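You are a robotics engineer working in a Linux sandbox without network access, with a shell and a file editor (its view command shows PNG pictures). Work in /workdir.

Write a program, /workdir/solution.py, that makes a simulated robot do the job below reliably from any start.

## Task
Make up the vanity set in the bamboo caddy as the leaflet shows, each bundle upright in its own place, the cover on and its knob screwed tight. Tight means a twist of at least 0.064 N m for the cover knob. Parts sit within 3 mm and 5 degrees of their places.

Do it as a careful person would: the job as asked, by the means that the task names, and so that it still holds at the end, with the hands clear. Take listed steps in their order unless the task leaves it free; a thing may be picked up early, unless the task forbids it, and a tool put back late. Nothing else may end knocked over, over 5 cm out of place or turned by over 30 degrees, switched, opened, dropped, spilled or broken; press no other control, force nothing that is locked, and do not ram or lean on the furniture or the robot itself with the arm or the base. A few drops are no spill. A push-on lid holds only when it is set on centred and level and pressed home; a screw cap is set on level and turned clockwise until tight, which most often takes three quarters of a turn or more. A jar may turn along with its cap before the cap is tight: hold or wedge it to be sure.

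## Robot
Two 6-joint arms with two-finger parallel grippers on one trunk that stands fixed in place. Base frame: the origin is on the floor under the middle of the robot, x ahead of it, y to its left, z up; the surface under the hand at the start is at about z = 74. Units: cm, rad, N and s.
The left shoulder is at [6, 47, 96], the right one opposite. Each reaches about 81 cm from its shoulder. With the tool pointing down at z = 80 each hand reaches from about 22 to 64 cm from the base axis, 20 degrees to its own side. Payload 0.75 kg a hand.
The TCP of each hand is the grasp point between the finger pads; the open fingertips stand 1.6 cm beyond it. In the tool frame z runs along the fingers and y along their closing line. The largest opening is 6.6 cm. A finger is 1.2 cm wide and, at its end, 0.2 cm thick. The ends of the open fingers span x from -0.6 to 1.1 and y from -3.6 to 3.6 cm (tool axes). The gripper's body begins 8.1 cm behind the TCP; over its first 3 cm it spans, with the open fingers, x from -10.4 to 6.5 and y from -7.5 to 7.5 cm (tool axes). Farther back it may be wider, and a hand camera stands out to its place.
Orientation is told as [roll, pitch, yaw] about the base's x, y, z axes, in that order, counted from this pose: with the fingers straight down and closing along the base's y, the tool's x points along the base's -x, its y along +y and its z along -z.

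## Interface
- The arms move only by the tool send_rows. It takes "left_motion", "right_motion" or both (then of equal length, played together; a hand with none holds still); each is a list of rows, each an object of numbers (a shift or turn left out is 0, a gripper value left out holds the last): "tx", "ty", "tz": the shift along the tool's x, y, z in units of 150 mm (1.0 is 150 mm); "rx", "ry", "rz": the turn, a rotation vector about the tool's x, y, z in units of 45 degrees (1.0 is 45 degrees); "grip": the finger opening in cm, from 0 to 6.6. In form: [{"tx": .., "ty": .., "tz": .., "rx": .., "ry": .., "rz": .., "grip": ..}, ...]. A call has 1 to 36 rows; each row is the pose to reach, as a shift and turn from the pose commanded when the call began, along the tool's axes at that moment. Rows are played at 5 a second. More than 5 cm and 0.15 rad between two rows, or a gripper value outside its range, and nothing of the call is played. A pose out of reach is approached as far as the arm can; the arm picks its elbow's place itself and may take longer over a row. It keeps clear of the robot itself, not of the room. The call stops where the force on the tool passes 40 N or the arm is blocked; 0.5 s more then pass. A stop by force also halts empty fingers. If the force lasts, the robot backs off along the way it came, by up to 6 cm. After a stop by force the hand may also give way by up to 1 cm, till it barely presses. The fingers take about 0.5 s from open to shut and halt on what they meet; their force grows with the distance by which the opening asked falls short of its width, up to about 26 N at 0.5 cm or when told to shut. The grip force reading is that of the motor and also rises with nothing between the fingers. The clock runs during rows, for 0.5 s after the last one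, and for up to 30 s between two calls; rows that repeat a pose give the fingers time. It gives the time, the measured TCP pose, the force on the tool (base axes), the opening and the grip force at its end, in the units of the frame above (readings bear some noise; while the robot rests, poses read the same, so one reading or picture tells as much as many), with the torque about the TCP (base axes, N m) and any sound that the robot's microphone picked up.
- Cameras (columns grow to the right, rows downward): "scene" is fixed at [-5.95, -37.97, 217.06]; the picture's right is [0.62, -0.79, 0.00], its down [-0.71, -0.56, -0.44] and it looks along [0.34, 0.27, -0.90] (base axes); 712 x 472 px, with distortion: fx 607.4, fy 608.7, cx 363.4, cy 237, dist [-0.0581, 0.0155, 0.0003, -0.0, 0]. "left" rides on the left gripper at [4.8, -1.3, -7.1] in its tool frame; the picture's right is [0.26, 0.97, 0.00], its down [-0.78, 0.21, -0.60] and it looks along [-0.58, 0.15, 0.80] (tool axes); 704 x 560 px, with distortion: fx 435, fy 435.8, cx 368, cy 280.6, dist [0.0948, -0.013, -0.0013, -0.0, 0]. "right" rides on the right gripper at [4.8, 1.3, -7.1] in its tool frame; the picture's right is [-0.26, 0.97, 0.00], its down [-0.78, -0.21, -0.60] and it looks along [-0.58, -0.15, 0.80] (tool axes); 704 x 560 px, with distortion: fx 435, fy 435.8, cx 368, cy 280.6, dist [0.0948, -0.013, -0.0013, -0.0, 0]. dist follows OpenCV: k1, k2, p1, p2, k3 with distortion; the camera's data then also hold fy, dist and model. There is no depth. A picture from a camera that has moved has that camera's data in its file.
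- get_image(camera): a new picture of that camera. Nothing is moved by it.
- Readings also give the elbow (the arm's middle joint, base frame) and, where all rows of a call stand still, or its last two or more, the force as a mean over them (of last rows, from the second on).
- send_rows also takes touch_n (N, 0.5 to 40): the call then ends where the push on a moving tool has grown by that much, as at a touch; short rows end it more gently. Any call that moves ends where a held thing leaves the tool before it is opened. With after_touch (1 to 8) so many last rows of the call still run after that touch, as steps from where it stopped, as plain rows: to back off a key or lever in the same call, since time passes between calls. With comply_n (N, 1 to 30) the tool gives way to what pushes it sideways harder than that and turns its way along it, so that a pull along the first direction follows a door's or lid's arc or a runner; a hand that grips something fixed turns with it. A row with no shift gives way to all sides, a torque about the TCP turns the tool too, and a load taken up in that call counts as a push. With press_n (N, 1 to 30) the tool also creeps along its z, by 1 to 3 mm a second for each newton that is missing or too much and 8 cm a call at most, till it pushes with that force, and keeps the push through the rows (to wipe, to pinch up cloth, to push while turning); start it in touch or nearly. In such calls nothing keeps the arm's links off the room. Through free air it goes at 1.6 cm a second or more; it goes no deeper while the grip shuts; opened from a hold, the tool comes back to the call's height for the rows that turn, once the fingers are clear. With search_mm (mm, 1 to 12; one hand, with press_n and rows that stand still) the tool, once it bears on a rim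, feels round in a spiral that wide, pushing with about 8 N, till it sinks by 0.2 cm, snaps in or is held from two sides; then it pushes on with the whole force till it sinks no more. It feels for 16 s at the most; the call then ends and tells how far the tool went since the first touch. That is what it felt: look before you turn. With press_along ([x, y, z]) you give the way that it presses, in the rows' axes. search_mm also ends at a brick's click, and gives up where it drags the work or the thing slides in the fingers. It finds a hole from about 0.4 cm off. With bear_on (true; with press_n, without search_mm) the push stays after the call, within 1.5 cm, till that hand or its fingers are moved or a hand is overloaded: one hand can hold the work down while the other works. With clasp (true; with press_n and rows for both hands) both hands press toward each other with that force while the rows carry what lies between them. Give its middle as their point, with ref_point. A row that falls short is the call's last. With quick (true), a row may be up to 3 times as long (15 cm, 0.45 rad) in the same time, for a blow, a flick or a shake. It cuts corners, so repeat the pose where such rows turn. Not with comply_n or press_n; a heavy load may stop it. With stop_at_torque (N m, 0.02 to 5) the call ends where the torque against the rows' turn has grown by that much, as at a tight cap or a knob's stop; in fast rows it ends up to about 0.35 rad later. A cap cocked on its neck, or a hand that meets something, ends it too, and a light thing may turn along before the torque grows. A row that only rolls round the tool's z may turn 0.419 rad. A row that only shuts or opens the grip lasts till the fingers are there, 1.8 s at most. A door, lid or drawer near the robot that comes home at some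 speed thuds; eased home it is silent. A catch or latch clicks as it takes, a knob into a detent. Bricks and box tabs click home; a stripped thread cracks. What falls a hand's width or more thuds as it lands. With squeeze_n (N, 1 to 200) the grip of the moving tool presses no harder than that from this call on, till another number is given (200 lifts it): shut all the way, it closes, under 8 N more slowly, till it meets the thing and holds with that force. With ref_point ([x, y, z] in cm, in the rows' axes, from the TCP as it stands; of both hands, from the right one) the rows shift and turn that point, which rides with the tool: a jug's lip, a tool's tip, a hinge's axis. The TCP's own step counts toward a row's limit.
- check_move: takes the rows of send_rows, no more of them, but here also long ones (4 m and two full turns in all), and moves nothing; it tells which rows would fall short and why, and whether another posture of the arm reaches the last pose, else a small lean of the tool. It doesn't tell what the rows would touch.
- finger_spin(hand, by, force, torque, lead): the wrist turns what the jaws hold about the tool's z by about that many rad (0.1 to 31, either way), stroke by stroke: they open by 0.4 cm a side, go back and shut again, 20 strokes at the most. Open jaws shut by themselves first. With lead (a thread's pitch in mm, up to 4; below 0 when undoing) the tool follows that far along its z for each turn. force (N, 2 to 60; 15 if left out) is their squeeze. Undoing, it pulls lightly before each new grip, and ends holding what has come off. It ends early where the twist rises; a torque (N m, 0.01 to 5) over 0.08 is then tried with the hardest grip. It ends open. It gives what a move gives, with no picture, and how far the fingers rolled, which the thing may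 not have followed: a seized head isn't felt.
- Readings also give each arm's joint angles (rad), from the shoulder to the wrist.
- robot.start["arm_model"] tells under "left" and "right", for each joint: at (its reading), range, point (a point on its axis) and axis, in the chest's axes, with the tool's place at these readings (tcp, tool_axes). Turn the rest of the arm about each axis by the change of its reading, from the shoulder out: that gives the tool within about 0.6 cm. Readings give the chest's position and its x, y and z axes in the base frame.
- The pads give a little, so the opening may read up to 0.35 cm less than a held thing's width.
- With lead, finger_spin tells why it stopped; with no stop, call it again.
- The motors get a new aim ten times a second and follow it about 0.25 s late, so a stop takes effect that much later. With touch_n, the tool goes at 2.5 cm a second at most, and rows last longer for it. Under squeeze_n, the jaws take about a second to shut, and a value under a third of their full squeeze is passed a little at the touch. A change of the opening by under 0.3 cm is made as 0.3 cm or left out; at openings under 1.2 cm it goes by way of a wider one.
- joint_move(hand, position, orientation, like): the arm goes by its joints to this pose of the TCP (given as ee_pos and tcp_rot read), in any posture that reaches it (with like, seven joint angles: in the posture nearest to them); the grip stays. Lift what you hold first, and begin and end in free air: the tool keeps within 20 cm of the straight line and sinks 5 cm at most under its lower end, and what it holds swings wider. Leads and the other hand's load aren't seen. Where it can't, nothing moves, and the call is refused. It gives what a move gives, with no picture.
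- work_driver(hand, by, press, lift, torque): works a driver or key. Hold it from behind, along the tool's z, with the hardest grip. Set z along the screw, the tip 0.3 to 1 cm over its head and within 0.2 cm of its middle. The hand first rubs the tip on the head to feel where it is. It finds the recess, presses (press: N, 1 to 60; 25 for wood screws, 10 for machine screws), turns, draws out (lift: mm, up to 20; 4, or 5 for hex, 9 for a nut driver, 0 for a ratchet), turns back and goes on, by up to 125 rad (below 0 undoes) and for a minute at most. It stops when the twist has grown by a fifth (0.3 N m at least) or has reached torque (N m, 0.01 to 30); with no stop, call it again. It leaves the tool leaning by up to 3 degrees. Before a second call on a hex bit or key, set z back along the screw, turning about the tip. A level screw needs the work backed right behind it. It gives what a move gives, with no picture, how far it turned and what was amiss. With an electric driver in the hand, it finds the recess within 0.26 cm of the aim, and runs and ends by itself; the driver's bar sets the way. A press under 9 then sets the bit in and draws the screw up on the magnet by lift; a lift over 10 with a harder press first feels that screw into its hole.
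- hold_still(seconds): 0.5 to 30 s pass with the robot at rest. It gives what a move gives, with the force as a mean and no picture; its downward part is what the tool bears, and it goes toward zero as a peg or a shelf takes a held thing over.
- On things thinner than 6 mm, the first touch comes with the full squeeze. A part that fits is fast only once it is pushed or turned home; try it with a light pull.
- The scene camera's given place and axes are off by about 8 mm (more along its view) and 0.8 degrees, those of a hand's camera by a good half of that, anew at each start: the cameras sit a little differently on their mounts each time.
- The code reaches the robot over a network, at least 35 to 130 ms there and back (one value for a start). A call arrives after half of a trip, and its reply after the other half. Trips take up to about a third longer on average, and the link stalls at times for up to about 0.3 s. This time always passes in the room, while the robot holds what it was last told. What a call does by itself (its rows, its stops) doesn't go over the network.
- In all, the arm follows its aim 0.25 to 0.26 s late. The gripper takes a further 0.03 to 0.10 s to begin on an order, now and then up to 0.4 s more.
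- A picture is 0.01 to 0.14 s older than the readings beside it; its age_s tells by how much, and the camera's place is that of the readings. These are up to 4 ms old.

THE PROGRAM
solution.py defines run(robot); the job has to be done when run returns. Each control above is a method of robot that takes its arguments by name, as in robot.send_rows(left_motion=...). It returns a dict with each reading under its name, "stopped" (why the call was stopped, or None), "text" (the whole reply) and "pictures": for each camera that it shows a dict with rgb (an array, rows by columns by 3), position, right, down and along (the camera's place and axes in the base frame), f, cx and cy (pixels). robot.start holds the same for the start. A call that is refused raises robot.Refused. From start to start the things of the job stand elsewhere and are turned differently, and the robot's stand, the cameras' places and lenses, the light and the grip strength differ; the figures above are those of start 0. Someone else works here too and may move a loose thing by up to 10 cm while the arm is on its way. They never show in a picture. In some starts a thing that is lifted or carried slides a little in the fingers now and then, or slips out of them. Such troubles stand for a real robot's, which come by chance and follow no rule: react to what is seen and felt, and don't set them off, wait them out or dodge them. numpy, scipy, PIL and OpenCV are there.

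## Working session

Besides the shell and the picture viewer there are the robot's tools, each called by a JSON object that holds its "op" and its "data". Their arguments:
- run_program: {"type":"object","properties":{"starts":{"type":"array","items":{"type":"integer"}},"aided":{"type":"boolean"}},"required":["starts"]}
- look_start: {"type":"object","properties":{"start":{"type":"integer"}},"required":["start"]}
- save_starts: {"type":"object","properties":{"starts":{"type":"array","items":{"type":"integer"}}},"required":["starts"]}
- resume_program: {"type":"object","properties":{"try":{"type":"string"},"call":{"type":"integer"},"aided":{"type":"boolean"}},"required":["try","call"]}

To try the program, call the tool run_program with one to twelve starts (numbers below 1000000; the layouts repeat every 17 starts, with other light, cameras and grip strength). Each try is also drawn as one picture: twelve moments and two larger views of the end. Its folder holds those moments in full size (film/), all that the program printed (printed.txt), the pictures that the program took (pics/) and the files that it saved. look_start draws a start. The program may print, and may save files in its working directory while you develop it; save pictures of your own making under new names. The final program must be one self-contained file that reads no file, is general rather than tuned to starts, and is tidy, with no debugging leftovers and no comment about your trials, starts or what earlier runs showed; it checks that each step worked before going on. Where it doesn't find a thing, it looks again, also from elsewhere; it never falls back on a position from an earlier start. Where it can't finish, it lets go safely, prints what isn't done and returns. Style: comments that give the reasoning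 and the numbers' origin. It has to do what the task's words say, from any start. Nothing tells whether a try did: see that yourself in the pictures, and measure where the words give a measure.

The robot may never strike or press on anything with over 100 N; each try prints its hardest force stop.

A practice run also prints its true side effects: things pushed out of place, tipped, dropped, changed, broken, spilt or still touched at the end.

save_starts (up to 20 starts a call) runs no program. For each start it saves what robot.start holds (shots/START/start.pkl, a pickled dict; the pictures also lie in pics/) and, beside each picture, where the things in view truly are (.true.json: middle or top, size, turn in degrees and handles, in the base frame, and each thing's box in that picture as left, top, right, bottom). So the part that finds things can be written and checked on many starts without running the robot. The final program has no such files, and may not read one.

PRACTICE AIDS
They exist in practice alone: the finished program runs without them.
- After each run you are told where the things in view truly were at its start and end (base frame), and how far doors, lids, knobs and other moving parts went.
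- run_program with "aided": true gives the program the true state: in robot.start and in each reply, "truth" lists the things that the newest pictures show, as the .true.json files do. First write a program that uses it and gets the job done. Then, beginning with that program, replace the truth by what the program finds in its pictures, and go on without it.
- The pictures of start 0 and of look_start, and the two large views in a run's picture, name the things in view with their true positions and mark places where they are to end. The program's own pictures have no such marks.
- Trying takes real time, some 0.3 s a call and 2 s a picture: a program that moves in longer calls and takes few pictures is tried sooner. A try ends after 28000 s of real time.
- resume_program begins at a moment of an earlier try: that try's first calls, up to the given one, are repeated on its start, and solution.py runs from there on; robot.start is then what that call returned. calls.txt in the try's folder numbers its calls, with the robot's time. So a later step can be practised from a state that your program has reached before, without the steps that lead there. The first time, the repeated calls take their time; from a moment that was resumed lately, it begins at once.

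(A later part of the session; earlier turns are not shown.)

```bash
cd /workdir && cat src/25_things.py dev/fake.py dev/f2.sh dev/cmp.py
```

```text
# ---------------------------------------------------------------------------
# The kit and the hand. Sizes are measured in the hand cameras' pictures.
#
# All places are given in the caddy's frame: the origin is on the mat under the
# caddy's middle, x runs along the caddy to the robot's right, y away from it.
# ---------------------------------------------------------------------------

TABLE_TOP = -0.9
MAT_HEIGHT = 74 - TABLE_TOP  # in the base frame
LEAFLET_HALF, LEAFLET_LEAN = np.array([21.0, 14.85, 0.1]), np.radians(60)  # an A3 card on a stand
BOARD_MIDDLE, BOARD_HALF = np.array([0.0, 1.0]), np.array([28.0, 15.0])
CADDY_FLOOR, CADDY_SHOULDER, CADDY_RIM = 0.6, 3.15, 3.98
SLOTS = (-2.5, 2.5)
THREAD, PITCH = 0.6, 0.1  # how far the knob sinks as it is screwed on, in all and in one turn
HOLDERS = ((15.0, 5.0), (21.0, 5.0))
HOLDER_FLOOR, HOLDER_RIM = 0.3, 1.49
HOLDER_PLACES = [pose((x, y, HOLDER_FLOOR + 3.3)) for x, y in HOLDERS]
SIDES = (-1, 1)


def caddy_solids():
    """The caddy with its label, the lip for the cover and the ribs beside the slots."""
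    solids = [box((-7.4, 7.4), (-2.2, 2.2), (0, CADDY_FLOOR), "bamboo"),
              box((-2.5, 2.5), (-2.92, -2.9), (1.24, 2.66), "label")]
    lip = [(7.4, 2.2, CADDY_SHOULDER), (7.75, 2.54, CADDY_SHOULDER), (7.75, 2.54, 3.76),
           (7.58, 2.38, CADDY_RIM), (7.4, 2.2, CADDY_RIM)]
    flare = [(0.24, 3.6), (0.55, 3.6), (0.41, CADDY_RIM), (0.57, CADDY_RIM)]
    for a in SIDES:
        solids += [box((-8.1, 8.1), (a * 2.2, a * 2.9), (0, CADDY_SHOULDER), "bamboo"),
                   box((a * 7.4, a * 8.1), (-2.2, 2.2), (0, CADDY_SHOULDER), "bamboo"),
                   Solid([(b * x, a * y, z) for b in SIDES for x, y, z in lip], "bamboo"),
                   Solid([(a * x, b * y, z) for b in SIDES for x, y, z in lip], "bamboo")]
        rib = (a * 1.8, a * 2.2)
        for b, x in product(SIDES, SLOTS):
            solids += [box((x + b * 0.24, x + b * 0.55), rib, (CADDY_FLOOR, 3.6), "bamboo"),
                       Solid([(x + b * u, y, z) for y in rib for u, z in flare], "bamboo")]
    return solids


def board_solids():
    """The board with its mat, the two holders and the blocks around the caddy's corners."""
    solids = [box((-28, 28), (-14, 16), (TABLE_TOP, -0.19), "beech"),
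              box((-27.6, 27.6), (-13.6, 15.6), (-0.2, 0), "mat")]
    for a, (x, y) in product(SIDES, HOLDERS):
        solids += [box((x + a * 0.4, x + a * 1.1), (y - 2.8, y + 2.8), (0, HOLDER_RIM), "block"),
                   box((x - 0.4, x + 0.4), (y + a * 2.37, y + a * 2.8), (0, HOLDER_RIM), "block")]
    for a, b in product(SIDES, SIDES):
        solids += [box((a * 8.18, a * 8.76), (b * 1.58, b * 3.56), (0, 0.93), "block"),
                   box((a * 6.77, a * 8.18), (b * 2.98, b * 3.56), (0, 0.93), "block")]
    return solids


CADDY, BOARD = Shape(caddy_solids()), Shape(board_solids() + caddy_solids())
TABLE = Shape([box((-150, 150), (-150, 150), (-5, TABLE_TOP), "table", traced=False)])
LIMB = Shape([box((-4, 4), (-4, 4), (-4, 34), "robot", traced=False)])
LEAFLET = Shape([box(*np.outer(LEAFLET_HALF, SIDES), "paper")], 0.15)


def swab_shape(band, sticks, tips):
    solids = [lathe([(1.79, -1.34), (1.79, 1.34)], band)]
    for a in SIDES:
        solids += [lathe([(1.77, a * 1.34), (1.77, a * 2.5)], sticks),
                   lathe([(1.79, a * 2.5), (1.79, a * 3.4), (1.65, a * 3.68)], tips)]
    return Shape(solids, roughness=0.09)


def pad_shape():
    return Shape([lathe([(1.87, -1.23), (1.87, 1.23)], "blue")]
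                 + [lathe([(1.86, a * 1.23), (1.86, a * 3.42)], "white") for a in SIDES])


def knob_shape(z=0.0):
    return Shape([lathe([(0.9, z - 1.3), (0.9, z - 0.76)], "walnut", 16),
                  lathe([(0.6, z - 0.76), (0.6, z - 0.5)], "walnut", 16),
                  lathe([(0.6, z - 0.5), (1.38, z - 0.16), (1.38, z + 0.94), (1.09, z + 1.27)], "walnut")], 0.12)


STUD_WIDTH = 0.58
STUD = lathe([(STUD_WIDTH / 2, 2.9), (STUD_WIDTH / 2, 3.9)], "steel", 12)
STUD.edges = []  # it mirrors light and dark, so it is sought as a patch


def cover_shape():
    """Thin sheets just inside the rounded edges. The lower rim drowns in its own shadow."""
    sheets = [box((-8.05, 8.05), (-2.85, 2.85), (2.85, 2.87), "clear")]
    for a in SIDES:
        sheets += [box((-8.05, 8.05), (a * 2.84, a * 2.85), (-2.7, 2.85), "clear"),
                   box((a * 8.04, a * 8.05), (-2.84, 2.84), (-2.7, 2.85), "clear")]
    # Each edge is traced once: the top's outline, and the corners of the long walls.
    sheets[0].edges = [e for e in sheets[0].edges if sheets[0].points[list(e[:2]), 2].min() > 2.86]
    for wall in sheets[1::2]:
        wall.edges = [e for e in wall.edges
                      if np.ptp(wall.points[list(e[:2]), 2]) and abs(wall.points[e[0], 1]) > 2.845]
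    for wall in sheets[2::2]:
        wall.edges = []
    return Shape(sheets + [STUD])


def finger_corners(side, gap, back, grown=0.0):
    """A finger's cross-sections at its tip and back (cm) behind it; it tapers evenly."""
    tip = np.array([(0.875, 0), (-0.175, 0), (0.875, 0.03), (-0.175, 0.03)])
    taper = np.array([(0.1, 0.094), (-0.346, 0.094), (0.182, 0.486), (-0.34, 0.486)])
    outward = grown * np.array([(1, -1), (-1, -1), (1, 1), (-1, 1)])
    return np.array([(x, side * (gap / 2 + y), 1.6 - depth + grown)
                     for depth in (0, back) for x, y in tip + depth * taper + outward])


def finger_shape(gap):
    """The last 3.6 cm of the fingers, whose outlines tell where the camera sits."""
    fingers = [Solid(finger_corners(side, gap, 3.6), "robot") for side in SIDES]
    for finger in fingers:
        finger.edges = [edge for edge in finger.edges if min(edge[:2]) < 4]  # they go on at the back
    return Shape(fingers, 0.1)


@lru_cache(maxsize=8)
def hand_shape(gap):
    """The hand as something that hides things, a little larger than it is."""
    solids = [box((-3.5, 3.2), (-7, 7), (-13, -8.1), "robot", traced=False),
              box((-10.4, -3), (-2.5, 2.5), (-14, -8.1), "robot", traced=False),
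              box((-3.2, 3.2), (-3.2, 3.2), (-23, -13), "robot", traced=False)]
    for side in SIDES:
        solids += [Solid(finger_corners(side, gap, 7.2, 0.06), "robot", traced=False),
                   box((-2.9, 1.9), (side * (gap / 2 + 0.5), side * (gap / 2 + 4.4)), (-8.1, -4.5),
                       "robot", traced=False)]
    return Shape(solids)
"""Kinematic dry run with true vision: python3 dev/fake.py MODE seeds...   MODE: 0 plain, m moved, s slip"""
import os,sys,time,types,traceback; sys.path.insert(0,'/workdir/dev')
import cmp
from cmp import *
G=cmp.G
def fallen(t): R=rests_of(t); return [R[0]@hinge(X,np.pi/2),R[2]@hinge(X,np.pi)]
class Fake:
    class Refused(Exception): pass
    def __init__(s,c,mode,rng):
        s.c=c; s.rng=rng; s.start=c.robot.start; s.T={t:t.place for t in c.things}; s.held={}; s.gap={a:6.6 for a in c.arms}; s.q={a:a.q for a in c.arms}
        s.n=0; s.time=0; s.turn=0; s.notes=[]; s.mode=mode; s.victim=c.things[rng.integers(2*(mode=='m'),7)]; s.count=rng.integers(3,45); s.hits={}
        if mode=='c': s.mode='s'; s.victim=c.cover; s.count=rng.integers(3,25)
    def scatter(s,t,xy,r,rests):
        c=s.c; B=Blocks(FIXED_BLOCKS+[(s.T[u],u.half,u.is_round) for u in c.things if u is not t]+[(c.leaflet@pose((0,0,-3)),LEAFLET_HALF+(.5,1,3.3),False)])
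        for i in range(2000):
            row=np.r_[xy+unit(s.rng.normal(size=2))*s.rng.uniform(r/2,r+i*.02),s.rng.uniform(0,6.3)]; P=level_poses(row,level_at(row))@rests[s.rng.integers(len(rests))]; K=carry(P,t.skin())
            if np.ptp(level_at(K))==0 and level_at(row)<=0 and B.distance(K+(0,0,.3)*(K[:,2:]<-.6)).min()>.15: s.T[t]=P; s.notes.append(f'{t.name[:5]}->{P[:3,3].round(1)} z{P[2,2]:.0f}'); return
    def send_rows(s,stop_at_torque=None,touch_n=None,squeeze_n=None,**kw):
        c=s.c; (k,rows),=kw.items(); a=c.arms[k[0]=='r']; P0=chain(a.command)[-1]; s.n+=1; s.time+=.6; stopped=None; prev=np.zeros(6)
        assert 1<=len(rows)<=36
        for r in rows:
            tw=np.array([r[k] for k in('tx','ty','tz','rx','ry','rz')])*np.repeat([15,np.pi/4],3); d=twist_between(nudge(P0,prev),nudge(P0,tw)); prev=tw
            assert length(d[:3])<5 and length(d[3:])<.15
            old=a.model.tool(s.q[a]); q=angles_for(nudge(P0,tw)); assert np.abs(q-s.q[a]).max()<.6,(q,s.q[a]); s.q[a]=q; tool=a.model.tool(q); s.time+=.2
            if 'grip' in r:
                if r['grip']>0: 
                    s.gap[a]=r['grip']
                    if s.held.pop(a,[0])[0] is c.knob and s.turn<1e-6 and on_stud(c.knob,s.T[c.knob]): s.T[c.knob]=raised(c.knob.goal,.6)
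                elif a not in s.held:
                    s.gap[a]=0.0
                    for t in c.things[::-1]:
                        p=carry(inverse(s.T[t])@tool,TIP)
                        if t is c.cover and length(p-STUD.middle)<.7: s.gap[a]=.5
                        elif (np.abs(p)<t.half+(.7,0,0)).all(): s.gap[a]=round(2*t.half[1]-.05,2)
                        else: continue
                        s.held[a]=t,inverse(tool)@s.T[t]; break
            t=None
            if a in s.held:
                t,H=s.held[a]
                if t is c.knob and not t.holder:
                    s.turn-=turn_of(tool[:3,:3]@old[:3,:3].T)[2]/2/np.pi; s.T[t]=raised(t.goal,max(0,.6-.1*s.turn))
                    if s.mode=='j' and s.turn>(2,5.7)[s.count%2]: s.mode=''; b=c.bundles[s.count%3]; s.T[b]=shifted(b.goal,np.array([.2,.3,0])); s.notes.append('jolt%.1f'%s.turn)
                    if s.turn>6 and stop_at_torque: stopped='torque'; break
                else:
                    if t is c.cover and s.turn>1: s.T[c.knob]=tool@H@inverse(s.T[t])@s.T[c.knob]
                    s.T[t]=tool@H
                if s.mode=='s' and t is s.victim:
                    s.count-=1
                    if s.count==-6: s.held.pop(a); s.gap[a]=0.0; s.scatter(t,s.T[t][:2,3],3,fallen(t) if t is c.cover else rests_of(t))
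            if s.mode=='m' and length(tool[:3,3]-s.T[s.victim][:3,3])<16 and s.victim is [t for t in c.things if not in_place(c,t)][0]:
                s.mode=''; P=s.T[s.victim]; s.scatter(s.victim,P[:2,3],10,[min(rests_of(s.victim),key=lambda R:abs(R[2,2]-P[2,2]))])
            C,R=arm_balls(a,q,s.gap[a]); pts=[(C,R,.3),(carry(tool,finger_points(round(s.gap[a],1))),0,-.05)]+([(carry(s.T[t],t.skin()),0,-.45)] if t and not in_caddy(s.T[t]) and min(length(s.T[t][:2,3]-h) for h in np.array(HOLDERS))>.5 else [])
            B=Blocks(FIXED_BLOCKS+[MAT_BLOCK,(c.leaflet,LEAFLET_HALF,False)]+[(s.T[u],u.half-.1,u.is_round) for u in c.things if u is not t and (u.bearer or u) is not t])
            for i,(p,rad,lim) in enumerate(pts):
                d=B.distance(p,rad).min()
                if d<lim: key=('bulk','finger','load')[i]+'@'+s.phase; s.hits[key]=round(min(float(d),s.hits.get(key,9)),1)
        q=s.q[a]*[a.sign,1,1,a.sign,1,a.sign]
        return {a.side+'_joint angles':np.insert(q,2,0),a.side+'_finger_gap':s.gap[a],'stopped':stopped,'text':''}
def nearest(c,t):
    F=c.robot; P=t.now() if t.now() is not None else t.last; T=F.T[t]
    if P is None: return T
    if t.is_round:
        if T[:3,2]@P[:3,2]<0 and t.kind!='knob': T=T@hinge(Y,np.pi)
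        return pose(T[:3,3],swing(P[:3,2],T[:3,2])@P[:3,:3]) if T[:3,2]@P[:3,2]>-.9 else T
    return min(T@relabels_of(t),key=lambda Q:length(twist_between(P,Q)[3:]))
def fit(c,t,views,spread,*a):
    T=nearest(c,t); d=twist_between(t.now(),T)
    if length(d[:3])>1 or length(d[3:])>.3: return False
    if t.holder: t.held=inverse(t.holder.tool)@T
    else: t.place=T
    return types.SimpleNamespace(agreed=True,share=1)
def loc(c,t,*a): t.place=c.robot.T[t]; return True
take0=G['take']
def take(c,t,m):
    if t is c.cover: c.robot.notes.append(m.arm.side[0]+'%.0f,%.0f,%.1f/%.0f'%(*carry(m.grasp.tool,m.grasp.pad).round(2)+0,np.degrees(np.arccos(-(m.start@m.grasp.tool)[2,2]))))
    take0(c,t,m)
G['take']=take
route0=Cell.route
def route(c,a,q):
    p=route0(c,a,q)
    if p is not None and a.load and by_stud(a.load.grasp): c.robot.notes.append("glide%.1f"%((a.model.tool(p)@a.load.held)[:,2,3].max()-2.9))
    if p is None and not a.load and os.environ.get('DBG'):
        print('q',a.q,q,show(a.tool),show(a.model.tool(q)),'cover',c.cover.place); B=c.blocks(None)
        for path in arches(a.q,q):
            r=np.array([*c.room(a,path,B)]); print('  ',r[:,0],r[:,-1],r.min(1),r.argmin(1),len(path))
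        sys.exit()
    if p is None and a.load and os.environ.get('DBG'):
        print('q',a.q,q,show(a.load.now()),show(a.model.tool(q)@a.load.held)); B=c.blocks(a.load)
        for path in arches(a.q,q):
            r=np.array([*c.room(a,path,B),B.distance(carry(a.model.tool(path)@a.load.held,a.load.skin())).min(-1)]); print('  ',r[:,0],r[:,-1],r.min(1),r.argmin(1),len(path))
        sys.exit()
    return p
Cell.route=route
G['Fit']=lambda *a:types.SimpleNamespace(sight=lambda:[np.eye(4)]); Cell.look=lambda c,a:types.SimpleNamespace(arm=a,q=a.q,picture=None,camera=None,hands=[]); Cell.fit=fit; G['locate']=loc; G['survey']=None; Arm.STIFFNESS=Arm.STIFFNESS*1e6
def over(c):
    for a in c.arms: c.park(a)
    return types.SimpleNamespace(arm=None)
G['overview']=over; Friction.lag=lambda s,q,d:0*q; Friction.learn=lambda *a:None
for n in ('take','put','recover','seek','screw_knob'):
    def wrap(f,n):
        def g(c,*a,**k): c.robot.phase=n+':'+(a[0].name[:5] if a else ''); return f(c,*a,**k)
        return g
    G[n]=wrap(G[n],n)
for seed in map(int,sys.argv[2:]):
    G['Cell']=Cell; c=found(seed%17); t0=time.time()
    for a in c.arms: a.command=a.q.copy()
    F=c.robot=Fake(c,sys.argv[1],np.random.default_rng(seed))
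    for a in c.arms: a.robot=F
    G['Cell']=lambda r:c; said=[]; G['print']=lambda *a:said.append(str(a[0]))
    try: run(F)
    except Exception: said.append(''.join(traceback.format_exc().splitlines(True)[-7:]))
    import itertools
    print(seed,*F.notes,'|','; '.join(k.replace('The vanity set is made up.','OK')+(f' x{n}' if (n:=len(list(g)))>1 else '') for k,g in itertools.groupby(said))[:900],F.hits or '',f'[{F.time:.0f}s {time.time()-t0:.0f}s]',flush=True)
#!/bin/bash
# f2.sh MODE from to : two fake runs side by side
export OMP_NUM_THREADS=1 OPENBLAS_NUM_THREADS=1; cd /workdir
python3 dev/fake.py $1 $(seq $2 2 $3) > /tmp/a.txt 2>&1 & python3 dev/fake.py $1 $(seq $(($2+1)) 2 $3) > /tmp/b.txt 2>&1; wait; cat /tmp/a.txt /tmp/b.txt
import sys,pickle,glob,json; import numpy as np
from hooks import source
G={}; exec(compile(source()+open('/workdir/dev/aid.py').read(),'src','exec'),G); globals().update(G)
class View:
    def __init__(s,*a): s.picture,s.camera,s.spread,s.hands=a
def pic_of(s):
    f,c,d=s['lens']; return Picture(dict(rgb=s['rgb'],f=f[0],fy=f[1],cx=c[0],cy=c[1],dist=d,right=[1,0,0],down=[0,1,0],along=[0,0,1],position=[0,0,0]))
def shots(run): return pickle.load(open(glob.glob(f'/workdir/runs/{run}*/shots.pkl')[0],'rb'))
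def render(pic,cam,things):
    u,v=np.meshgrid(np.arange(pic.size[0]),np.arange(pic.size[1])); r=pic.rays(np.stack([u,v],-1).reshape(-1,2))@cam[:3,:3].T
    d,m,n,l,o=trace(things,cam[:3,3],r); return shade(m,n,l).reshape(*u.shape,3).astype(np.uint8)
def wire(im,pic,cam,shape,place,col=(255,0,0),k=1,o=(0,0),solids=None):
    for s in (solids or shape.solids):
        for a,b,*_ in s.edges:
            P=carry(inverse(cam)@place,np.linspace(s.points[a],s.points[b],16)); P=P[P[:,2]>1]
            if len(P)>1: cv2.polylines(im,[np.round(((pic.project(P)-o+.5)*k-.5)*16).astype(np.int32)],False,col,1,cv2.LINE_AA,4)
def sheet(ims,cols,out='/tmp/s.png',scale=1):
    ims=[cv2.resize(np.clip(i,0,255).astype(np.uint8),None,fx=scale,fy=scale,interpolation=cv2.INTER_AREA) for i in ims]
    h=max(i.shape[0] for i in ims); w=max(i.shape[1] for i in ims); W=np.zeros((h*((len(ims)+cols-1)//cols),w*cols,3),np.uint8)
    for k,i in enumerate(ims): W[k//cols*h:k//cols*h+i.shape[0],k%cols*w:k%cols*w+i.shape[1]]=i if i.ndim==3 else i[...,None]
    cv2.imwrite(out,W[...,::-1])
def stretch(im,lo=2,hi=98):
    im=cv2.GaussianBlur(im.astype(np.float32),(0,0),.8); a,b=np.percentile(im,[lo,hi]); return np.clip((im-a)/(b-a)*255,0,255).astype(np.uint8)
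class NoRobot:
    start=pickle.load(open('/workdir/shots/3/start.pkl','rb'))
def cell_of(s):
    c=Cell(NoRobot)
    for t,p in zip(c.things,s['things'].values()): t.place=p
    v=View(pic_of(s),s['camera'],s['spread'],[(hand_shape(g),t) for g,t in zip(s['gaps'],s['tools'])]); v.arm=None
    return c,v
def marks(v,fits):
    im=v.picture.rgb.copy()
    for f in fits:
        if f.count:
            for p,g in zip((f.found.pixels+.5)*v.picture.focal/f.picture.focal-.5,f.good): x,y=np.round(p).astype(int); im[y:y+2,x:x+2]=(0,255,0) if g else (255,0,0)
    return im
def true_base(st):
    T=json.load(open(f'/workdir/shots/{st}/pics/000_scene.true.json'))['things']; cad=[t for t in T if 'caddy' in t['name']][0]
    return inverse(hinge(Z,np.radians(cad['yaw']),[*cad['centre'][:2],74.9]))
def surveyed(st):
    d=sorted(glob.glob(f'/workdir/runs/01[678]_start{st}/shots.pkl'))[-1]; S=pickle.load(open(d,'rb'))
    class R: start=pickle.load(open(f'/workdir/shots/{st}/start.pkl','rb'))
    c=load(R,d.split('runs/')[1].replace('shots.pkl','surveyed')); V=[]
    for s in S:
        v=View(pic_of(s),s['camera'],s['spread'],[(hand_shape(g),t) for g,t in zip(s['gaps'],s['tools'])]); v.arm=s['side'] and c.arms[s['side']=='right']; v.gaps=s['gaps']; V.append(v)
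    T=json.load(open(f'/workdir/shots/{st}/pics/000_scene.true.json'))['things']; cad=[t for t in T if 'caddy' in t['name']][0]
    B=inverse(hinge(Z,np.radians(cad['yaw']),[*cad['centre'][:2],74.9])); truth={}; c.base=B
    for t in c.things[2:]:
        u=[u for u in T if NAMES[t.name] in u['name']][0]
        truth[t.name]=B@hinge(Z,np.radians(u['yaw']),np.array(u['centre'])-(0,0,.5*(t is c.cover)))@(hinge(X,np.radians(u['tilt'])) if t is c.cover else hinge(Y,np.radians(u['tilt'])))
    return c,V,truth
def found(st):
    class R: start=pickle.load(open(f'/workdir/shots/{st}/start.pkl','rb'))
    d=sorted(glob.glob(f'/workdir/runs/01[678]_start{st}/shots.pkl'))[-1]
    c=load(R,d.split('runs/')[1].replace('shots.pkl','surveyed'))
    for t,p in zip(c.things,pickle.load(open(f'/workdir/shots/{st}/found.pkl','rb'))['places']): t.place=p
    for a in c.arms: a.q=a.park
    c.base=true_base(st)
    return c
def replay(run,nm):
    import types
    S=pickle.load(open(glob.glob(f'/workdir/runs/{run}/{nm}.pk')[0],'rb')); c,_=cell_of(S[0]); c.leaflet=S[0]['leaflet']; V=[]
    for s in S:
        v=View(pic_of(s),s['camera'],s['spread'],[(hand_shape(g),t) for g,t in zip(s['gaps'],s['tools'])]); v.arm=c.arms[s['side']=='right']; V.append(v)
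    t=[t for t in c.things if t.name[:5]==s['name'][:5]][0]
    if s['held'][s['name']] is not None:
        tool=t.place@inverse(s['H']); t.held=s['H']; t.holder=v.arm; v.arm.model=types.SimpleNamespace(mount=s['mount'],tool=lambda q:tool)
    return c,t,V,s['prior']
def logged(run):
    import re
    for l in open(f'/workdir/runs/{run}/log.txt'):
        if re.match(r'v\d',l):
            m=re.search(r'true \[(.*)\] tilt (\d+)',l); yield l[:4],l.split()[2],m and np.array(m[1].split(),float),m and int(m[2])
def sought(run,n):
    S=pickle.load(open(f'/workdir/runs/{run}/seek{n}.pk','rb')); c,_=cell_of(S[0]); c.leaflet=S[0]['leaflet']; V=[]
    for s in S:
        v=View(pic_of(s),s['camera'],s['spread'],[(hand_shape(g),t) for g,t in zip(s['gaps'],s['tools'])]); v.arm=s['side'] and c.arms[s['side']=='right']; V.append(v)
    return c,V
```

```bash
cd /workdir && ls runs | tail -15 && cat runs/051_start170008/printed.txt | head -30 && grep -n -i "found\|locate\|plan" runs/051_start170008/log.txt | head -40; cat dev/trace.py
```

```text
050_start170021
050_start170025
050_start170026
051_start170008
051_start170022
051_start170023
051_start170024
051_start170027
051_start170028
051_start170029
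051_start170030
051_start170031
051_start170033
051_start170035
051_start170042
no arm can move the left divider as needed
no arm can move the left divider as needed
no arm can move the left divider as needed
no arm can move the left divider as needed
no arm can move the left divider as needed
no arm can move the left divider as needed
Not done: left divider, right divider, pink bundle, pad stack, black bundle, cover, knob.
[]
calls 85 robot 236s real 516s cpu 53 {'send_rows': 221, 'get_image': 72}
20:== locate left divider #34 t81
22:== locate right divider #34 t81
24:== locate pink bundle #34 t81
26:== locate pad stack #34 t81
28:== locate black bundle #34 t81
30:== locate knob #34 t81
32:== locate cover #34 t81
35:== plan left divider #34 t81
37:== plan left divider #34 t81
39:== plan left divider #34 t81
41:== plan left divider #34 t81
51:== locate left divider #43 t127
54:== plan left divider #43 t127
56:== plan left divider #43 t127
58:== plan left divider #43 t127
60:== plan left divider #43 t127
71:== locate left divider #53 t151
74:== plan left divider #53 t151
76:== plan left divider #53 t151
78:== plan left divider #53 t151
80:== plan left divider #53 t151
91:== locate left divider #64 t180
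94:== plan left divider #64 t180
96:== plan left divider #64 t180
98:== plan left divider #64 t180
100:== plan left divider #64 t180
111:== locate left divider #74 t205
114:== plan left divider #74 t205
116:== plan left divider #74 t205
118:== plan left divider #74 t205
120:== plan left divider #74 t205
131:== locate left divider #84 t228
134:== plan left divider #84 t228
136:== plan left divider #84 t228
138:== plan left divider #84 t228
140:== plan left divider #84 t228
CAD=(45.7,-6.6,-94); RESUME=None; MAXREC=12; SCREW=True; R=[0]
def traced():
    G=globals(); k=[0]; fit0=Cell.fit; send0=Arm.send; print0=print
    def fit(c,t,vs,spread,*a):
        P=t.now(); H=t.held; ok=fit0(c,t,vs,spread,*a); f=c.last_fit; k[0]+=1; nm=f'v{k[0]:03d}'; c.shots=[]
        for i,v in enumerate(vs): overlay(v,[v.board,f.fits[i]],nm+'ab'[i]); keep(c,v,nm); c.shots[-1]['things'][t.name]=P; c.shots[-1].update(H=H,prior=spread,name=t.name)
        pickle.dump(c.shots,open(nm+'.pk','wb'))
        log(f'{nm} #{c.robot.n} {t.name[:5]} {"ok" if ok else "MISS"}{c.all_fits.index(f)}',*[f'B{v.board.support:.1f} T{g.count}/{g.support:.2f}' for v,g in zip(vs,f.fits)],*['S%.2f'%s for s in f.studs],f'd{length(f.twist[:3]):.2f}/{57*length(f.twist[3:]):.0f} {show(t.now())} |',true_of(c,t) if c.robot.truth else '')
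        return ok
    def send(a,commands,*b,**kw):
        try: send0(a,commands,*b,**kw)
        finally:
            r=a.reply; log(f"     #{a.robot.n} {a.side[0]} n{len(commands)} q2 {a.q[2]:.2f} lag{((a.q-a.command)*1000).round().astype(int)} F{np.array(r[a.side+'_force']).round()} M{r[a.side+'_wrist_torque'][2]} gap {a.gap:.2f}",'' if not a.model else show(a.load.now()) if a.load else carry(a.tool,PAD),r['stopped'] or '')
            walk(a)
    Cell.fit=fit; Arm.send=send
    def wrap(name,after=None):
        f=G[name]
        def g(c,*a,**kw):
            t=a[0] if a and isinstance(a[0],Thing) else None
            if name=='recover':
                R[0]+=1
                if R[0]>MAXREC: raise KeyboardInterrupt
            if name=='advance' and c.surveyed: save(c,f'at{c.robot.n}')
            if name=='screw_knob' and not SCREW: raise KeyboardInterrupt
            log('==',name,t.name if t else '',f'#{c.robot.n} t{c.robot.last["time"]:.0f}'); r=f(c,*a,**kw)
            if after: log('  ->',after(c,t,r,*a))
            return r
        G[name]=g
    def desc(c,t,m,*a):
        if m is None: return 'NONE'
        return f'{m.arm.side} {m.cost:.1f} w{m.grasp.width} '+' '.join(f"{np.degrees(np.arccos(-P[2,2])):.0f}{'u' if P[2,0]>0 else 'd'}" for P in (m.start@m.grasp.tool,m.end@m.grasp.tool))+(' goal' if m.final else ' stop '+show(m.end))
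    def loc(c,t,r,_,views,*a):
        if not r or t.last is not None or t is c.cover:
            c.shots=[]; [keep(c,v,'seek') for v in views]; pickle.dump(c.shots,open(f'seek{c.robot.n}.pk','wb')); c.shots=[]
        return f'{t.merit:.2f} '+(show(t.place) if r else 'LOST')
    for n in ('advance','take','put','seen_at_rest','recover','seek','insert_divider','insert_bundle','seat_cover','start_knob','set_down','inspect'): wrap(n)
    wrap('plan',desc); wrap('locate',loc); wrap('screw_knob',lambda c,*a:f'tight {c.tight}')
    wrap('best_stroke',lambda c,t,r:f'{r[0].side} lean {np.degrees(np.arccos(-r[1].tool[2,2])):.0f} span {np.degrees(r[3]-r[2]):.0f}')
    def say(*a): log('!!',*a); print0(*a)
    G['print']=say
CELL=[None]; WALK={}
def walk(a):
    c=CELL[0]; T=a.reply.get('truth') or []
    g=lambda nm:([t for t in T if nm in t['name']]+[None])[0]
    cad=g('caddy')
    if g('knob') and g('clear') and c.knob.bearer and not c.tight: log('     YAW',g('knob')['yaw'],(g('knob')['yaw']-g('clear')['yaw'])%360)
    if not cad or not hasattr(c,'tbase'): return
    out=[]; moved=False
    for t,nm in zip(c.bundles,('pink','blue','black')):
        u=g(nm)
        if not u: continue
        p=10*(carry(c.tbase,u['centre'])-carry(c.tbase,cad['centre'])-t.goal[:3,3])[:2]; tilt=min(u['tilt'],180-u['tilt'])
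        if length(p)>9 or t.holder: WALK.pop(nm,None); continue
        o=WALK.setdefault(nm,(p,u['yaw']))
        if length(p-o[0])>1.3 or abs(u['yaw']-o[1])>2 or tilt>cad['tilt']+0.5: moved=True; WALK[nm]=(p,u['yaw'])
        out.append(f"{nm[:3]} {p[0]:.0f},{p[1]:.0f}/{u['yaw']:.0f}"+'^'*int(min(tilt,5)))
    if moved or cad['tilt']>0.5: log(f'WALK #{a.robot.n} cad{cad["tilt"]} z{cad["centre"][2]}',*out,'cover',g('clear') and (g('clear')['centre'][2],g('clear')['tilt']))
    WALK['last']=out
run0=run
def run(robot):
    global Cell
    traced(); t0=time.time(); Cell0=Cell; spy=Spy(robot)
    if RESUME: spy.start.setdefault('pictures',{})['scene']=robot.get_image(camera='scene')['pictures']['scene']
    fresh=not RESUME and len(spy.start.get('pictures') or {})<3
    if fresh: spy.start['pictures']={k:robot.get_image(camera=k)['pictures'][k] for k in ('scene','left','right')}
    c=load(spy,RESUME) if RESUME else Cell(spy); c.shots=[]; Cell=lambda r:c; CELL[0]=c
    T=robot.start.get('truth')
    if fresh:
        T=robot.get_image(camera='scene').get('truth')
        for a in c.arms: a.anchor()
    if fresh: T=[dict(name='caddy',centre=CAD[:2],yaw=CAD[2])]
    if T and not RESUME: cad=[t for t in T if 'caddy' in t['name']][0]; c.tbase=inverse(hinge(Z,np.radians(cad['yaw']),[*cad['centre'][:2],74.9]))
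    try: run0(spy)
    except KeyboardInterrupt: print("ABORT")
    print(WALK.get('last'))
    print(f'calls {spy.n} robot {spy.last["time"]:.0f}s real {time.time()-t0:.0f}s cpu {time.process_time():.0f}',{k:round(v) for k,v in spy.T.items()})
```

```bash
cd /workdir && cat src/55_cell.py src/50_room.py
```

```text
# ---------------------------------------------------------------------------
# What the robot knows of the table, and how it looks at it.
# ---------------------------------------------------------------------------

class Thing:
    """A loose part: its pose (None while it is not found) and how sure that is."""

    def __init__(self, name, kind, shape, half, x, foot):
        self.name, self.kind, self.shape = name, kind, shape
        self.half, self.is_round = np.array(half), kind in ("bundle", "knob")
        self.goal = pose((x, 0, foot + half[2]))
        self.place, self.last = None, None
        self.holder, self.held, self.grasp = None, None, None
        self.bearer = self.cap = None  # once they are screwed together: the knob's cover, and the cover's knob
        self.grasps = grasps_of(self)

    def now(self):
        return self.holder.tool @ self.held if self.holder else self.place

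    def lose(self):
        if self.now() is not None:
            self.last = self.now()
        if self.holder:
            self.holder.load = None
        self.place = self.holder = None

    def block(self):
        return self.now(), self.half, self.is_round

    def skin(self):
        """Points on the outline of its block, at most about a cm apart."""
        if self.is_round:
            ring = np.array([(np.cos(a), np.sin(a)) for a in np.arange(12) * np.pi / 6])
        else:
            xs, ys = (np.linspace(-1, 1, int(2 * h) + 2) for h in self.half[:2])
            ring = np.array([(x, y) for x in xs for y in ys if max(abs(x), abs(y)) == 1])
        return np.array([(x, y, z) for x, y in ring for z in np.linspace(-1, 1, 4)]) * self.half


class View:
    """A picture, its camera's pose, and the covariance of that pose's twist in the caddy's frame.

    Both are refined by the board if more than the share needed of its edges shows.
    """

    def __init__(self, cell, picture, camera, spread, needed, arm=None):
        self.picture, self.camera, self.spread, self.arm = picture, camera, spread, arm
        self.hands = [(hand_shape(a.gap), a.tool) for a in cell.arms]
        self.hands += [(LIMB, frame) for a in cell.arms if not arm for frame in a.model.frames(a.q)[1:3]]
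        self.board = Fit(picture, camera, BOARD, np.eye(4), cell.scenery(BOARD) + self.hands, spread, cell.rng)
        self.on_board = self.board.count > 40 and self.board.support > needed
        if self.on_board:
            self.camera = inverse(self.board.sight()[0])
            self.spread = np.linalg.inv(self.board.information + self.board.stiffness)
        if arm:
            self.gap, self.q = arm.gap, arm.q
            self.hands[cell.arms.index(arm)] = hand_shape(arm.gap), self.camera @ inverse(arm.model.mount)


class Sighting:
    """The twist by which a thing is off its expected place, from one view after the other.

    blurs holds for each view the covariance that its camera's own doubt adds to that twist.
    """

    def __init__(self, thing, place, prior, views, blurs, scenery, rng):
        self.twist, self.studs, spread = np.zeros(6), [], prior
        for view in views:
            others, here, blur = scenery + view.hands, nudge(place, self.twist), blurs[view]
            information, pull, trust = np.zeros((6, 6)), np.zeros(6), 1.0
            if thing.kind == "cover":
                stud = (Fit(view.picture, view.camera, thing.cap, here, others, spread + blur, rng) if thing.cap
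                        else StudFit(view.picture, view.camera, here, others, spread + blur))
                self.studs.append(stud.support)
                if stud.support > 0.3:
                    information, pull = stud.information, stud.pull
                trust = 0.02  # its edges lie in bands 3 mm wide, and it is chance which side of them shows
            doubt = np.linalg.inv(np.linalg.inv(spread + blur) + information)
            shift = doubt @ pull
            fit = Fit(view.picture, view.camera, thing.shape, nudge(here, shift), others, doubt, rng)
            if fit.count > 15 and fit.support > 0.28:
                information = information + trust * fit.information
                pull = pull + trust * (fit.pull + fit.information @ shift)
            blend = np.linalg.inv(np.eye(6) + information @ blur)
            spread = np.linalg.inv(np.linalg.inv(spread) + blend @ information)
            self.twist = self.twist + spread @ blend @ pull
        slop = spread_of([0.1 if thing.kind == "cover" else 0.02] * 3, [0.004] * 3)
        self.fits = [Fit(view.picture, view.camera, thing.shape, nudge(place, self.twist), scenery + view.hands,
                         blurs[view] + slop, None) for view in views]
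        count = sum(fit.count for fit in self.fits)
        self.support = self.share = sum(fit.support * fit.count for fit in self.fits) / max(count, 30)
        if self.studs:  # the cover's faint edges are met by chance twice as often
            self.support = max(*self.studs, self.support / 2) + 0.02
        self.agreed = all(fit.support > 0.42 for fit in self.fits if fit.count > 25)
        self.merit = (sum(fit.merit for fit in self.fits) * (0.3 if self.studs else 1) + 30 * sum(self.studs)
                      - self.twist @ np.linalg.solve(prior, self.twist) / 2)


class Cell:
    """The two arms, the board and the parts."""

    def __init__(self, robot):
        self.robot, self.rng = robot, np.random.default_rng(0)
        self.arms = [Arm(robot, "left"), Arm(robot, "right")]
        divider = Shape([box((-0.17, 0.17), (-2.14, 2.14), (-3.3, 3.3), "walnut")], 0.15, creased=False)
        self.dividers = [Thing(name, "divider", divider, (0.2, 2.15, 3.3), x, CADDY_FLOOR)
                         for name, x in zip(("left divider", "right divider"), SLOTS)]
        # The leaflet shows the bundles in this order from the left, each in the middle of its third.
        self.bundles = [Thing(name, "bundle", shape, (1.85, 1.85, half), x, CADDY_FLOOR) for name, shape, half, x in (
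            ("pink bundle", swab_shape("pink", "pink sticks", "pink tips"), 3.75, -5),
            ("pad stack", pad_shape(), 3.45, 0),
            ("black bundle", swab_shape("black", "sticks", "black"), 3.75, 5))]
        self.cover = Thing("cover", "cover", cover_shape(), (8.1, 2.9, 2.9), 0, CADDY_SHOULDER)
        self.knob = Thing("knob", "knob", knob_shape(), (1.4, 1.4, 1.3), 0, CADDY_SHOULDER + 5.85)
        self.things = self.dividers + self.bundles + [self.cover, self.knob]
        self.base = self.scene_camera = self.leaflet = self.lookout = None
        self.surveyed = self.inspected = self.tight = False

    def other(self, arm):
        return self.arms[arm is self.arms[0]]

    @property
    def covered(self):
        return self.cover.place is not None and in_caddy(self.cover.place)

    def besides(self, *things):
        """The other parts whose poses are known; a knob that is screwed on goes with its cover."""
        return [t for t in self.things if t not in things and (t.bearer or t) not in things and t.now() is not None]

    def scenery(self, but=None):
        """[(shape, pose)] of all that is known, but for the board or one thing."""
        return ([(shape, np.eye(4)) for shape in (TABLE, BOARD) if shape is not but]
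                + [(LEAFLET, self.leaflet)] * (self.leaflet is not None)
                + [(t.shape, t.now()) for t in self.besides(but)])

    def picture(self, camera):
        return Picture(self.robot.get_image(camera=camera)["pictures"][camera])

    def look(self, arm):
        """Take a picture with a hand camera; the board in it refines the arm's calibration."""
        # Once the search is narrow, fewer edges will do: the caddy has play in its blocks, so not all agree.
        needed = 0.45 if len(arm.model.board_sights) < 6 else 0.28
        view = View(self, self.picture(arm.side), *arm.model.camera(arm.q), needed, arm)
        if view.on_board:
            arm.model.board_sights.append((arm.q, *view.board.sight()))
            arm.model.solve()
        return view

    def looks(self, arm):
        """The views of the lookout, if one is posted, and of an arm."""
        return [self.look(a) for a in (self.lookout, arm) if a]

    def fit(self, thing, views, spread, needed=0.32):
        """Fit a thing in some views and, if it is there, move it to where it is. Gives the sighting, or None.

        Over 0.4 of a part's edges mostly show; by chance 0.2 do on other things, and 0.1 on bare ground.
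        """
        own = [view for view in views if thing.holder and view.arm is thing.holder]
        place = own[0].camera @ inverse(thing.holder.model.mount) @ thing.held if own else thing.now()
        back = adjoint(inverse(place))
        blurs = {view: back @ (view.spread + sum(v.spread for v in own)) @ back.T * (view not in own) for view in views}
        sightings = [Sighting(thing, place, spread, order, blurs, self.scenery(thing), rng)
                     for order, rng in [(views, None)] + [(views[i:] + views[:i], self.rng) for i in range(len(views))]]
        # A search can be lured to a neighbour's stronger edges, so it has to explain more than staying does.
        sightings[0].merit += 2
        best = max(sightings, key=lambda sighting: sighting.merit)
        if best.support < needed:
            return None
        if thing.holder:
            thing.held = nudge(thing.held, best.twist)
        else:
            thing.place = nudge(thing.place, best.twist)
        return best

    # -- keeping clear ------------------------------------------------------

    def blocks(self, *but, mat=True):
        blocks = FIXED_BLOCKS + [(self.base @ TRUNK_BLOCK[0], *TRUNK_BLOCK[1:])] + [MAT_BLOCK] * mat
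        blocks += [t.block() for t in self.besides(*but) if not t.holder]
        if any(t.now() is None for t in self.things):
            blocks.append(ANYWHERE)
        if self.leaflet is None:
            blocks.append(BACK_OF_TABLE)
        else:
            blocks.append((self.leaflet @ pose((0, 0, -3)), LEAFLET_HALF + (0.5, 1, 3.3), False))
        return Blocks(blocks)

    def room(self, arm, path, blocks, gap=None, alone=False):
        """For each posture, the least gap (cm) of the fingers, and that of the arm's bulk."""
        gap = arm.gap if gap is None else gap
        centres, radii = arm_balls(arm, path, gap)
        fingers = blocks.distance(carry(arm.model.tool(path), finger_points(round(gap, 1)))).min(-1)
        # The robot guards its trunk by its own readings, so it has to be clear by those as well.
        hand = np.vstack([hand_balls(gap, arm.sign), [(0, side * (gap / 2 + 0.5), 0, 1.3) for side in SIDES]])
        told = carry(arm.shoulder @ chain(path)[..., -1, :, :], hand[:, :3])
        bulk = np.minimum(blocks.distance(centres, radii).min(-1),
                          Blocks([TRUNK_BLOCK]).distance(told, hand[:, 3]).min(-1))
        if alone:
            return fingers, bulk
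        other = self.other(arm)
        others, other_radii = arm_balls(other, other.q, OPEN)
        apart = (length(centres[..., None, :] - others) - radii[:, None] - other_radii).min((-1, -2))
        # The fingers stand 6 cm out from the balls, on either hand.
        return fingers, np.minimum(bulk, apart - 9)

    def first_clear(self, arm, paths, margin, load, held, **options):
        """The first of some joint paths that keeps a margin (cm), or None. Its ends are as clear as they are."""
        blocks = self.blocks(load)
        for path in paths:
            room, tools = np.minimum(*self.room(arm, path, blocks, **options)), arm.model.tool(path)
            if load:
                room = np.minimum(room, blocks.distance(carry(tools @ held, load.skin())).min(-1))
            wanted = np.minimum(*[room[i] - 0.3 + 0.3 * length((tools - tools[i])[:, :3, 3]) for i in (0, -1)])
            if (room > np.minimum(wanted, margin)).all():
                return path
        return None

    def route(self, arm, end):
        """A clear joint path to a posture, or None. The arm trails and, unless it is slow, cuts corners by 2 cm."""
        load, path = (arm.load, arm.load and arm.load.held), None
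        if arm.load and by_stud(arm.load.grasp):
            path = self.first_clear(arm, glides(arm, arm.tool, arm.model.tool(end)), 0.6, *load)
        return self.first_clear(arm, arches(arm.q, end), 2.2, *load) if path is None else path

    def travel(self, arm, q, grip=None):
        if arm is self.lookout:
            self.lookout = None
        path, step = self.route(arm, q), 3.6 if not arm.load else 1.8 if by_stud(arm.load.grasp) else 2.8
        if path is None:  # a narrower way will do at half the speed
            ways = [*glides(arm, arm.tool, arm.model.tool(q)), *arches(arm.q, q)]
            path, step = self.first_clear(arm, ways, 1.2, arm.load, arm.load and arm.load.held), 1.5
        if path is None:
            raise Trouble(f"no clear way for the {arm.side} arm")
        arm.follow(path, step, grip)

    def park(self, arm):
        if not arm.parked:
            self.travel(arm, arm.park)
        if arm.adrift:
            arm.anchor()


# ---------------------------------------------------------------------------
# Keeping clear: the arm as balls, all else as boxes and cylinders.
# ---------------------------------------------------------------------------

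class Blocks:
    """Obstacles, each a (pose, half sizes, round) triple."""

    def __init__(self, blocks):
        self.blocks = [(inverse(place).astype(np.float32), np.array(half, np.float32), is_round,
                        place[2, 3] + np.abs(place[2, :3]) @ half) for place, half, is_round in blocks]

    def distance(self, points, radii=0.0):
        """The gap (cm) from each ball to the nearest block or the table; 4 at most."""
        points = np.asarray(points, np.float32)
        radii = np.broadcast_to(radii, points.shape[:-1])
        low = points[..., 2] - radii
        gap = np.minimum(low - TABLE_TOP, 4.0)
        for back, half, is_round, top in self.blocks:
            near = low < top + 4
            out = np.abs(carry(back, points[near]))
            if is_round:
                out[:, 0], out[:, 1] = length(out[:, :2]), -9
            out -= half
            gap[near] = np.minimum(gap[near], length(np.maximum(out, 0)) + np.minimum(out.max(1), 0) - radii[near])
        return gap


def block(xs, ys, zs):
    low, high = np.array([xs, ys, zs], float).T
    return pose((low + high) / 2), np.abs(high - low) / 2, False


MAT_BLOCK = block((-28, 28), (-14, 16), (-2, 0))
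ANYWHERE = block((-50, 50), (-25, 30), (-2, 7.5))  # where a part may stand that is not found
BACK_OF_TABLE = block((-50, 50), (26, 60), (-2, 26))  # likewise for the leaflet
TRUNK_BLOCK = block((-40, 17.5), (-65, 65), (0, 83.8))  # in the base frame, as check_move outlines it
FIXED_BLOCKS = ([block((-8.1, 8.1), (a * 2.2, a * 2.9), (0, CADDY_RIM)) for a in SIDES]
                + [block((a * 7.4, a * 8.1), (-2.9, 2.9), (0, CADDY_RIM)) for a in SIDES]
                + [block((a * 6.7, a * 8.8), (-3.6, 3.6), (0, 0.95)) for a in SIDES]
                + [block((-8, 8), (-2.8, 2.8), (0, CADDY_FLOOR))]
                + [block((x - 1.1, x + 1.1), (y - 2.8, y + 2.8), (0, HOLDER_RIM)) for x, y in HOLDERS])


@lru_cache(maxsize=None)
def finger_points(gap):
    """Points on the fingers, closer together than a divider is thick plus twice the margin."""
    points = []
    for side in SIDES:
        tip, back = finger_corners(side, gap, 7.2).reshape(2, 4, 3)
        points += [ring for share in np.linspace(0, 1, 11) ** 1.3 for corners in [tip + share * (back - tip)]
                   for ring in (corners, (corners + corners[[1, 3, 0, 2]]) / 2)]
    return np.vstack(points)


def hand_balls(gap, sign):
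    """Rows of (x, y, z, radius) in the tool's frame: carriages, rail, bracket, camera, motor."""
    return np.array([(x, a * (gap / 2 + 2.6), -6.6, 1.7) for a in SIDES for x in (-1.3, 0.4)]
                    + [(x, y, -10.3, 2.4) for y in (-4.8, -1.6, 1.6, 4.8) for x in (-1.3, 1.0)]
                    + [(-5, 0, -11.2, 2.6), (-8, 0, -10.6, 2.8), (5.0, 1.3 * sign, -8.0, 1.8),
                       (0, 0, -14.5, 3.6), (0, 0, -19.5, 3.8)])


def arm_balls(arm, q, gap):
    """Centres and radii of the balls of an arm, without its fingers, at one or many postures."""
    frames = arm.model.frames(q)
    hand = hand_balls(gap, arm.sign)
    forearm = [(0, 0, z) for z in np.linspace(0, 25, 6)]
    upper = [(0, 0, z) for z in np.linspace(0, 30, 6)]
    centres = [carry(frames[..., 5, :, :], hand[:, :3]), carry(frames[..., 2, :, :], forearm),
               carry(frames[..., 1, :, :], upper)]
    return np.concatenate(centres, -2), np.r_[hand[:, 3], [4.0] * 6, [5.0] * 6]


def arches(start, end):
    """Joint paths between two postures, from low to high."""
    for height in (0, 0.05, 0.1, 0.16, 0.24, 0.35, 0.5):
        for arch in height * np.array([(0, -1, 0, 0, 0, 0), (0, -1.6, 1.1, 0, 0.5, 0)])[:1 + (height > 0)]:
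            corners = [start, start + arch, end + arch, end]
            yield np.vstack([np.linspace(a, b, int(np.abs(b - a) @ [40, 40, 30, 15, 15, 8]) + 2)
                             for a, b in zip(corners, corners[1:])])


def glides(arm, start, end):
    """Joint paths between two tool poses that stay low: straight, or around an end of the caddy."""
    for x, spin in [(0, 0), *product((20.5 * arm.sign, -20.5 * arm.sign), (0, 0.5, -0.5))]:
        tools = between(start, end, (0, 1 / 3, 2 / 3, 1, 1))
        if x:
            tools[1:3] = hinge(Z, spin, [(x, y, 0) for y in tools[::4, 1, 3]]) @ pose(axes=tools[1:3, :3, :3])
            tools[1:4, 2, 3] = end[2, 3] + 1.2  # over the knob
        path = np.vstack([arm.straight(b, a) for a, b in zip(tools, tools[1:])])
        if within_range(path, 0.05).all() and np.abs(np.diff(path, axis=0)).max() < 0.5:
            yield path
```

```bash
cd /workdir && sed -n 18,45p runs/051_start170008/log.txt; ls runs/051_start170008 | head -20; cat dev/aid.py | head -90
```

```text
     #32 r n18 q2 0.96 lag[  5  11   5 -25   0   5] F[-4. -3.  1.] M-0.03 gap 6.60 [11.88 -0.73 12.78] 
     #34 r n22 q2 2.09 lag[ 14  10  -5 -10  -3   1] F[2. 1. 1.] M0.08 gap 6.60 [ 51.47 -23.5   27.26] 
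== locate left divider #34 t81
  -> 0.53 [20.99  4.96  3.6 ] tilt(0.0,0.0) yaw -0.8
== locate right divider #34 t81
  -> 0.47 [15.04  4.93  3.6 ] tilt(0.0,0.0) yaw 0.3
== locate pink bundle #34 t81
  -> 0.30 [-10.44 -20.18   0.92] tilt(-2.3,-57.3) yaw 87.7
== locate pad stack #34 t81
  -> 0.43 [-33.5   11.21   0.92] tilt(-57.3,-1.3) yaw 1.3
== locate black bundle #34 t81
  -> 0.38 [ 3.7  -8.92  3.75] tilt(-0.0,-0.0) yaw 64.7
== locate knob #34 t81
  -> 0.54 [17.72 -0.59  1.3 ] tilt(-0.0,-0.0) yaw -12.1
== locate cover #34 t81
  -> 0.53 [27.85 11.85  2.69] tilt(6.5,1.5) yaw 82.8
== advance  #34 t81
== plan left divider #34 t81
  -> NONE
== plan left divider #34 t81
  -> NONE
== plan left divider #34 t81
  -> NONE
== plan left divider #34 t81
  -> NONE
!! no arm can move the left divider as needed
== recover  #34 t81
== advance  #34 t81
at34.ck
at43.ck
at53.ck
at64.ck
at74.ck
at84.ck
calls.txt
film
film.png
log.txt
pics
printed.txt
seek34.pk
seek43.pk
seek53.pk
seek64.pk
seek74.pk
seek84.pk
solution.py
import pickle, time
np.set_printoptions(linewidth=200,suppress=True,precision=2)
NAMES={'pink bundle':'pink','pad stack':'blue','black bundle':'black','cover':'clear','knob':'knob'}
def overlay(view,fits,name,s=1):
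    pic=view.picture; im=(255*(pic.rgb/255.)**.8).astype(np.uint8)
    for f in fits:
        if f is None or not f.count: continue
        for p,g in zip((f.found.pixels+.5)*pic.focal/f.picture.focal-.5,f.good):
            x,y=np.round(p).astype(int); im[y:y+2,x:x+2]=(0,255,0) if g else (255,0,0)
    cv2.imwrite(name+'.jpg',im[...,::-1])
def keep(c,view,tag):
    c.shots.append(dict(tag=tag,side=view.arm and view.arm.side,rgb=view.picture.rgb.astype(np.uint8),lens=(view.picture.focal,view.picture.centre,view.picture.dist),camera=view.camera,spread=view.spread,
       tools=[h[1] for h in view.hands],gaps=[a.gap for a in c.arms],leaflet=c.leaflet,held={t.name:t.holder and t.held for t in c.things},qs=[a.q for a in c.arms],mount=view.arm and view.arm.model.mount,things={t.name:t.now() for t in c.things}))
class Spy:
    """Wraps the robot: counts calls, keeps the last truth."""
    def __init__(s,robot,n=0): s.r=robot; s.T={}; s.n=n; s.start=robot.start; s.Refused=robot.Refused; s.truth=robot.start.get('truth'); s.last=robot.start
    def __getattr__(s,k):
        f=getattr(s.r,k)
        def g(**kw):
            t0=time.time(); o=f(**kw); s.T[k]=s.T.get(k,0)+time.time()-t0; s.n+=1; s.last=o if 'time' in o else s.last
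            if k=="get_image": s.truth=o.get("truth")
            else:
                for w in ('sound','heard','thud','click','crack'):
                    if w in o.get('text',''): log('   SOUND',[l for l in o['text'].splitlines() if w in l]); break
            return o
        return g
def save(c,name):
    d=dict(n=c.robot.n,capped=bool(c.knob.bearer),tight=c.tight,base=c.base,tbase=getattr(c,'tbase',c.base),leaflet=c.leaflet,scene=c.scene_camera,arms=[dict(model=dict(a.model.__dict__),fr=dict(a.friction.__dict__),command=a.command) for a in c.arms],
        things=[dict(place=t.place,last=t.last,grasp=t.grasp and tuple(t.grasp),held=t.held,holder=t.holder and c.arms.index(t.holder)) for t in c.things])
    pickle.dump(d,open(name+'.ck','wb'))
def load(robot,path):
    d=pickle.load(open('/workdir/runs/'+path+'.ck','rb')); robot.n=d['n']; c=Cell(robot); c.base=d['base']; c.tbase=d.get('tbase',c.base); c.leaflet=d['leaflet']; c.scene_camera=d.get('scene'); c.surveyed=True; c.shots=[]
    for a,e in zip(c.arms,d['arms']):
        a.model=Calibration(np.eye(4),np.eye(4)); a.model.__dict__.update(e['model']); a.friction.__dict__.update(e['fr'] if e['fr']['state'].ndim==1 else {}); a.command=e['command']
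    for t,e in zip(c.things,d['things']):
        t.place,t.last,t.held,t.grasp=e['place'],e.get('last'),e['held'],e.get('grasp') and Grasp(*e['grasp']); t.holder=None if e['holder'] is None else c.arms[e['holder']]
        if t.holder: t.holder.load=t
    if d.get('capped'): c.tight=d['tight']; c.knob.bearer=c.cover; c.cover.cap=knob_shape(c.knob.held[2,3]); c.cover.grasps=[g for g in c.cover.grasps if not by_stud(g)]
    return c
def show(P):
    return f"{P[:3,3]} tilt({np.degrees(P[0,2]*np.sign(P[2,2])):.1f},{np.degrees(P[1,2]*np.sign(P[2,2])):.1f}) yaw {(np.degrees(np.arctan2(P[1,1],P[0,1])))%180-90:.1f}"
def true_of(c,t):
    T=[u for u in (c.robot.truth or []) if NAMES.get(t.name,'divider') in u['name']]
    if not T: return 'no truth'
    u=min(T,key=lambda u:length(carry(c.tbase,u['centre'])-t.now()[:3,3]))
    return f"true {carry(c.tbase,u['centre'])-(0,0,.5*(t is c.cover))} tilt {u['tilt']} yaw {u['yaw']+np.degrees(np.arctan2(c.tbase[1,0],c.tbase[0,0])):.0f}"
LOG=[None]
def log(*a):
    if LOG[0] is None: LOG[0]=open('log.txt','w')
    LOG[0].write(' '.join(map(str,a))+'\n'); LOG[0].flush()
```

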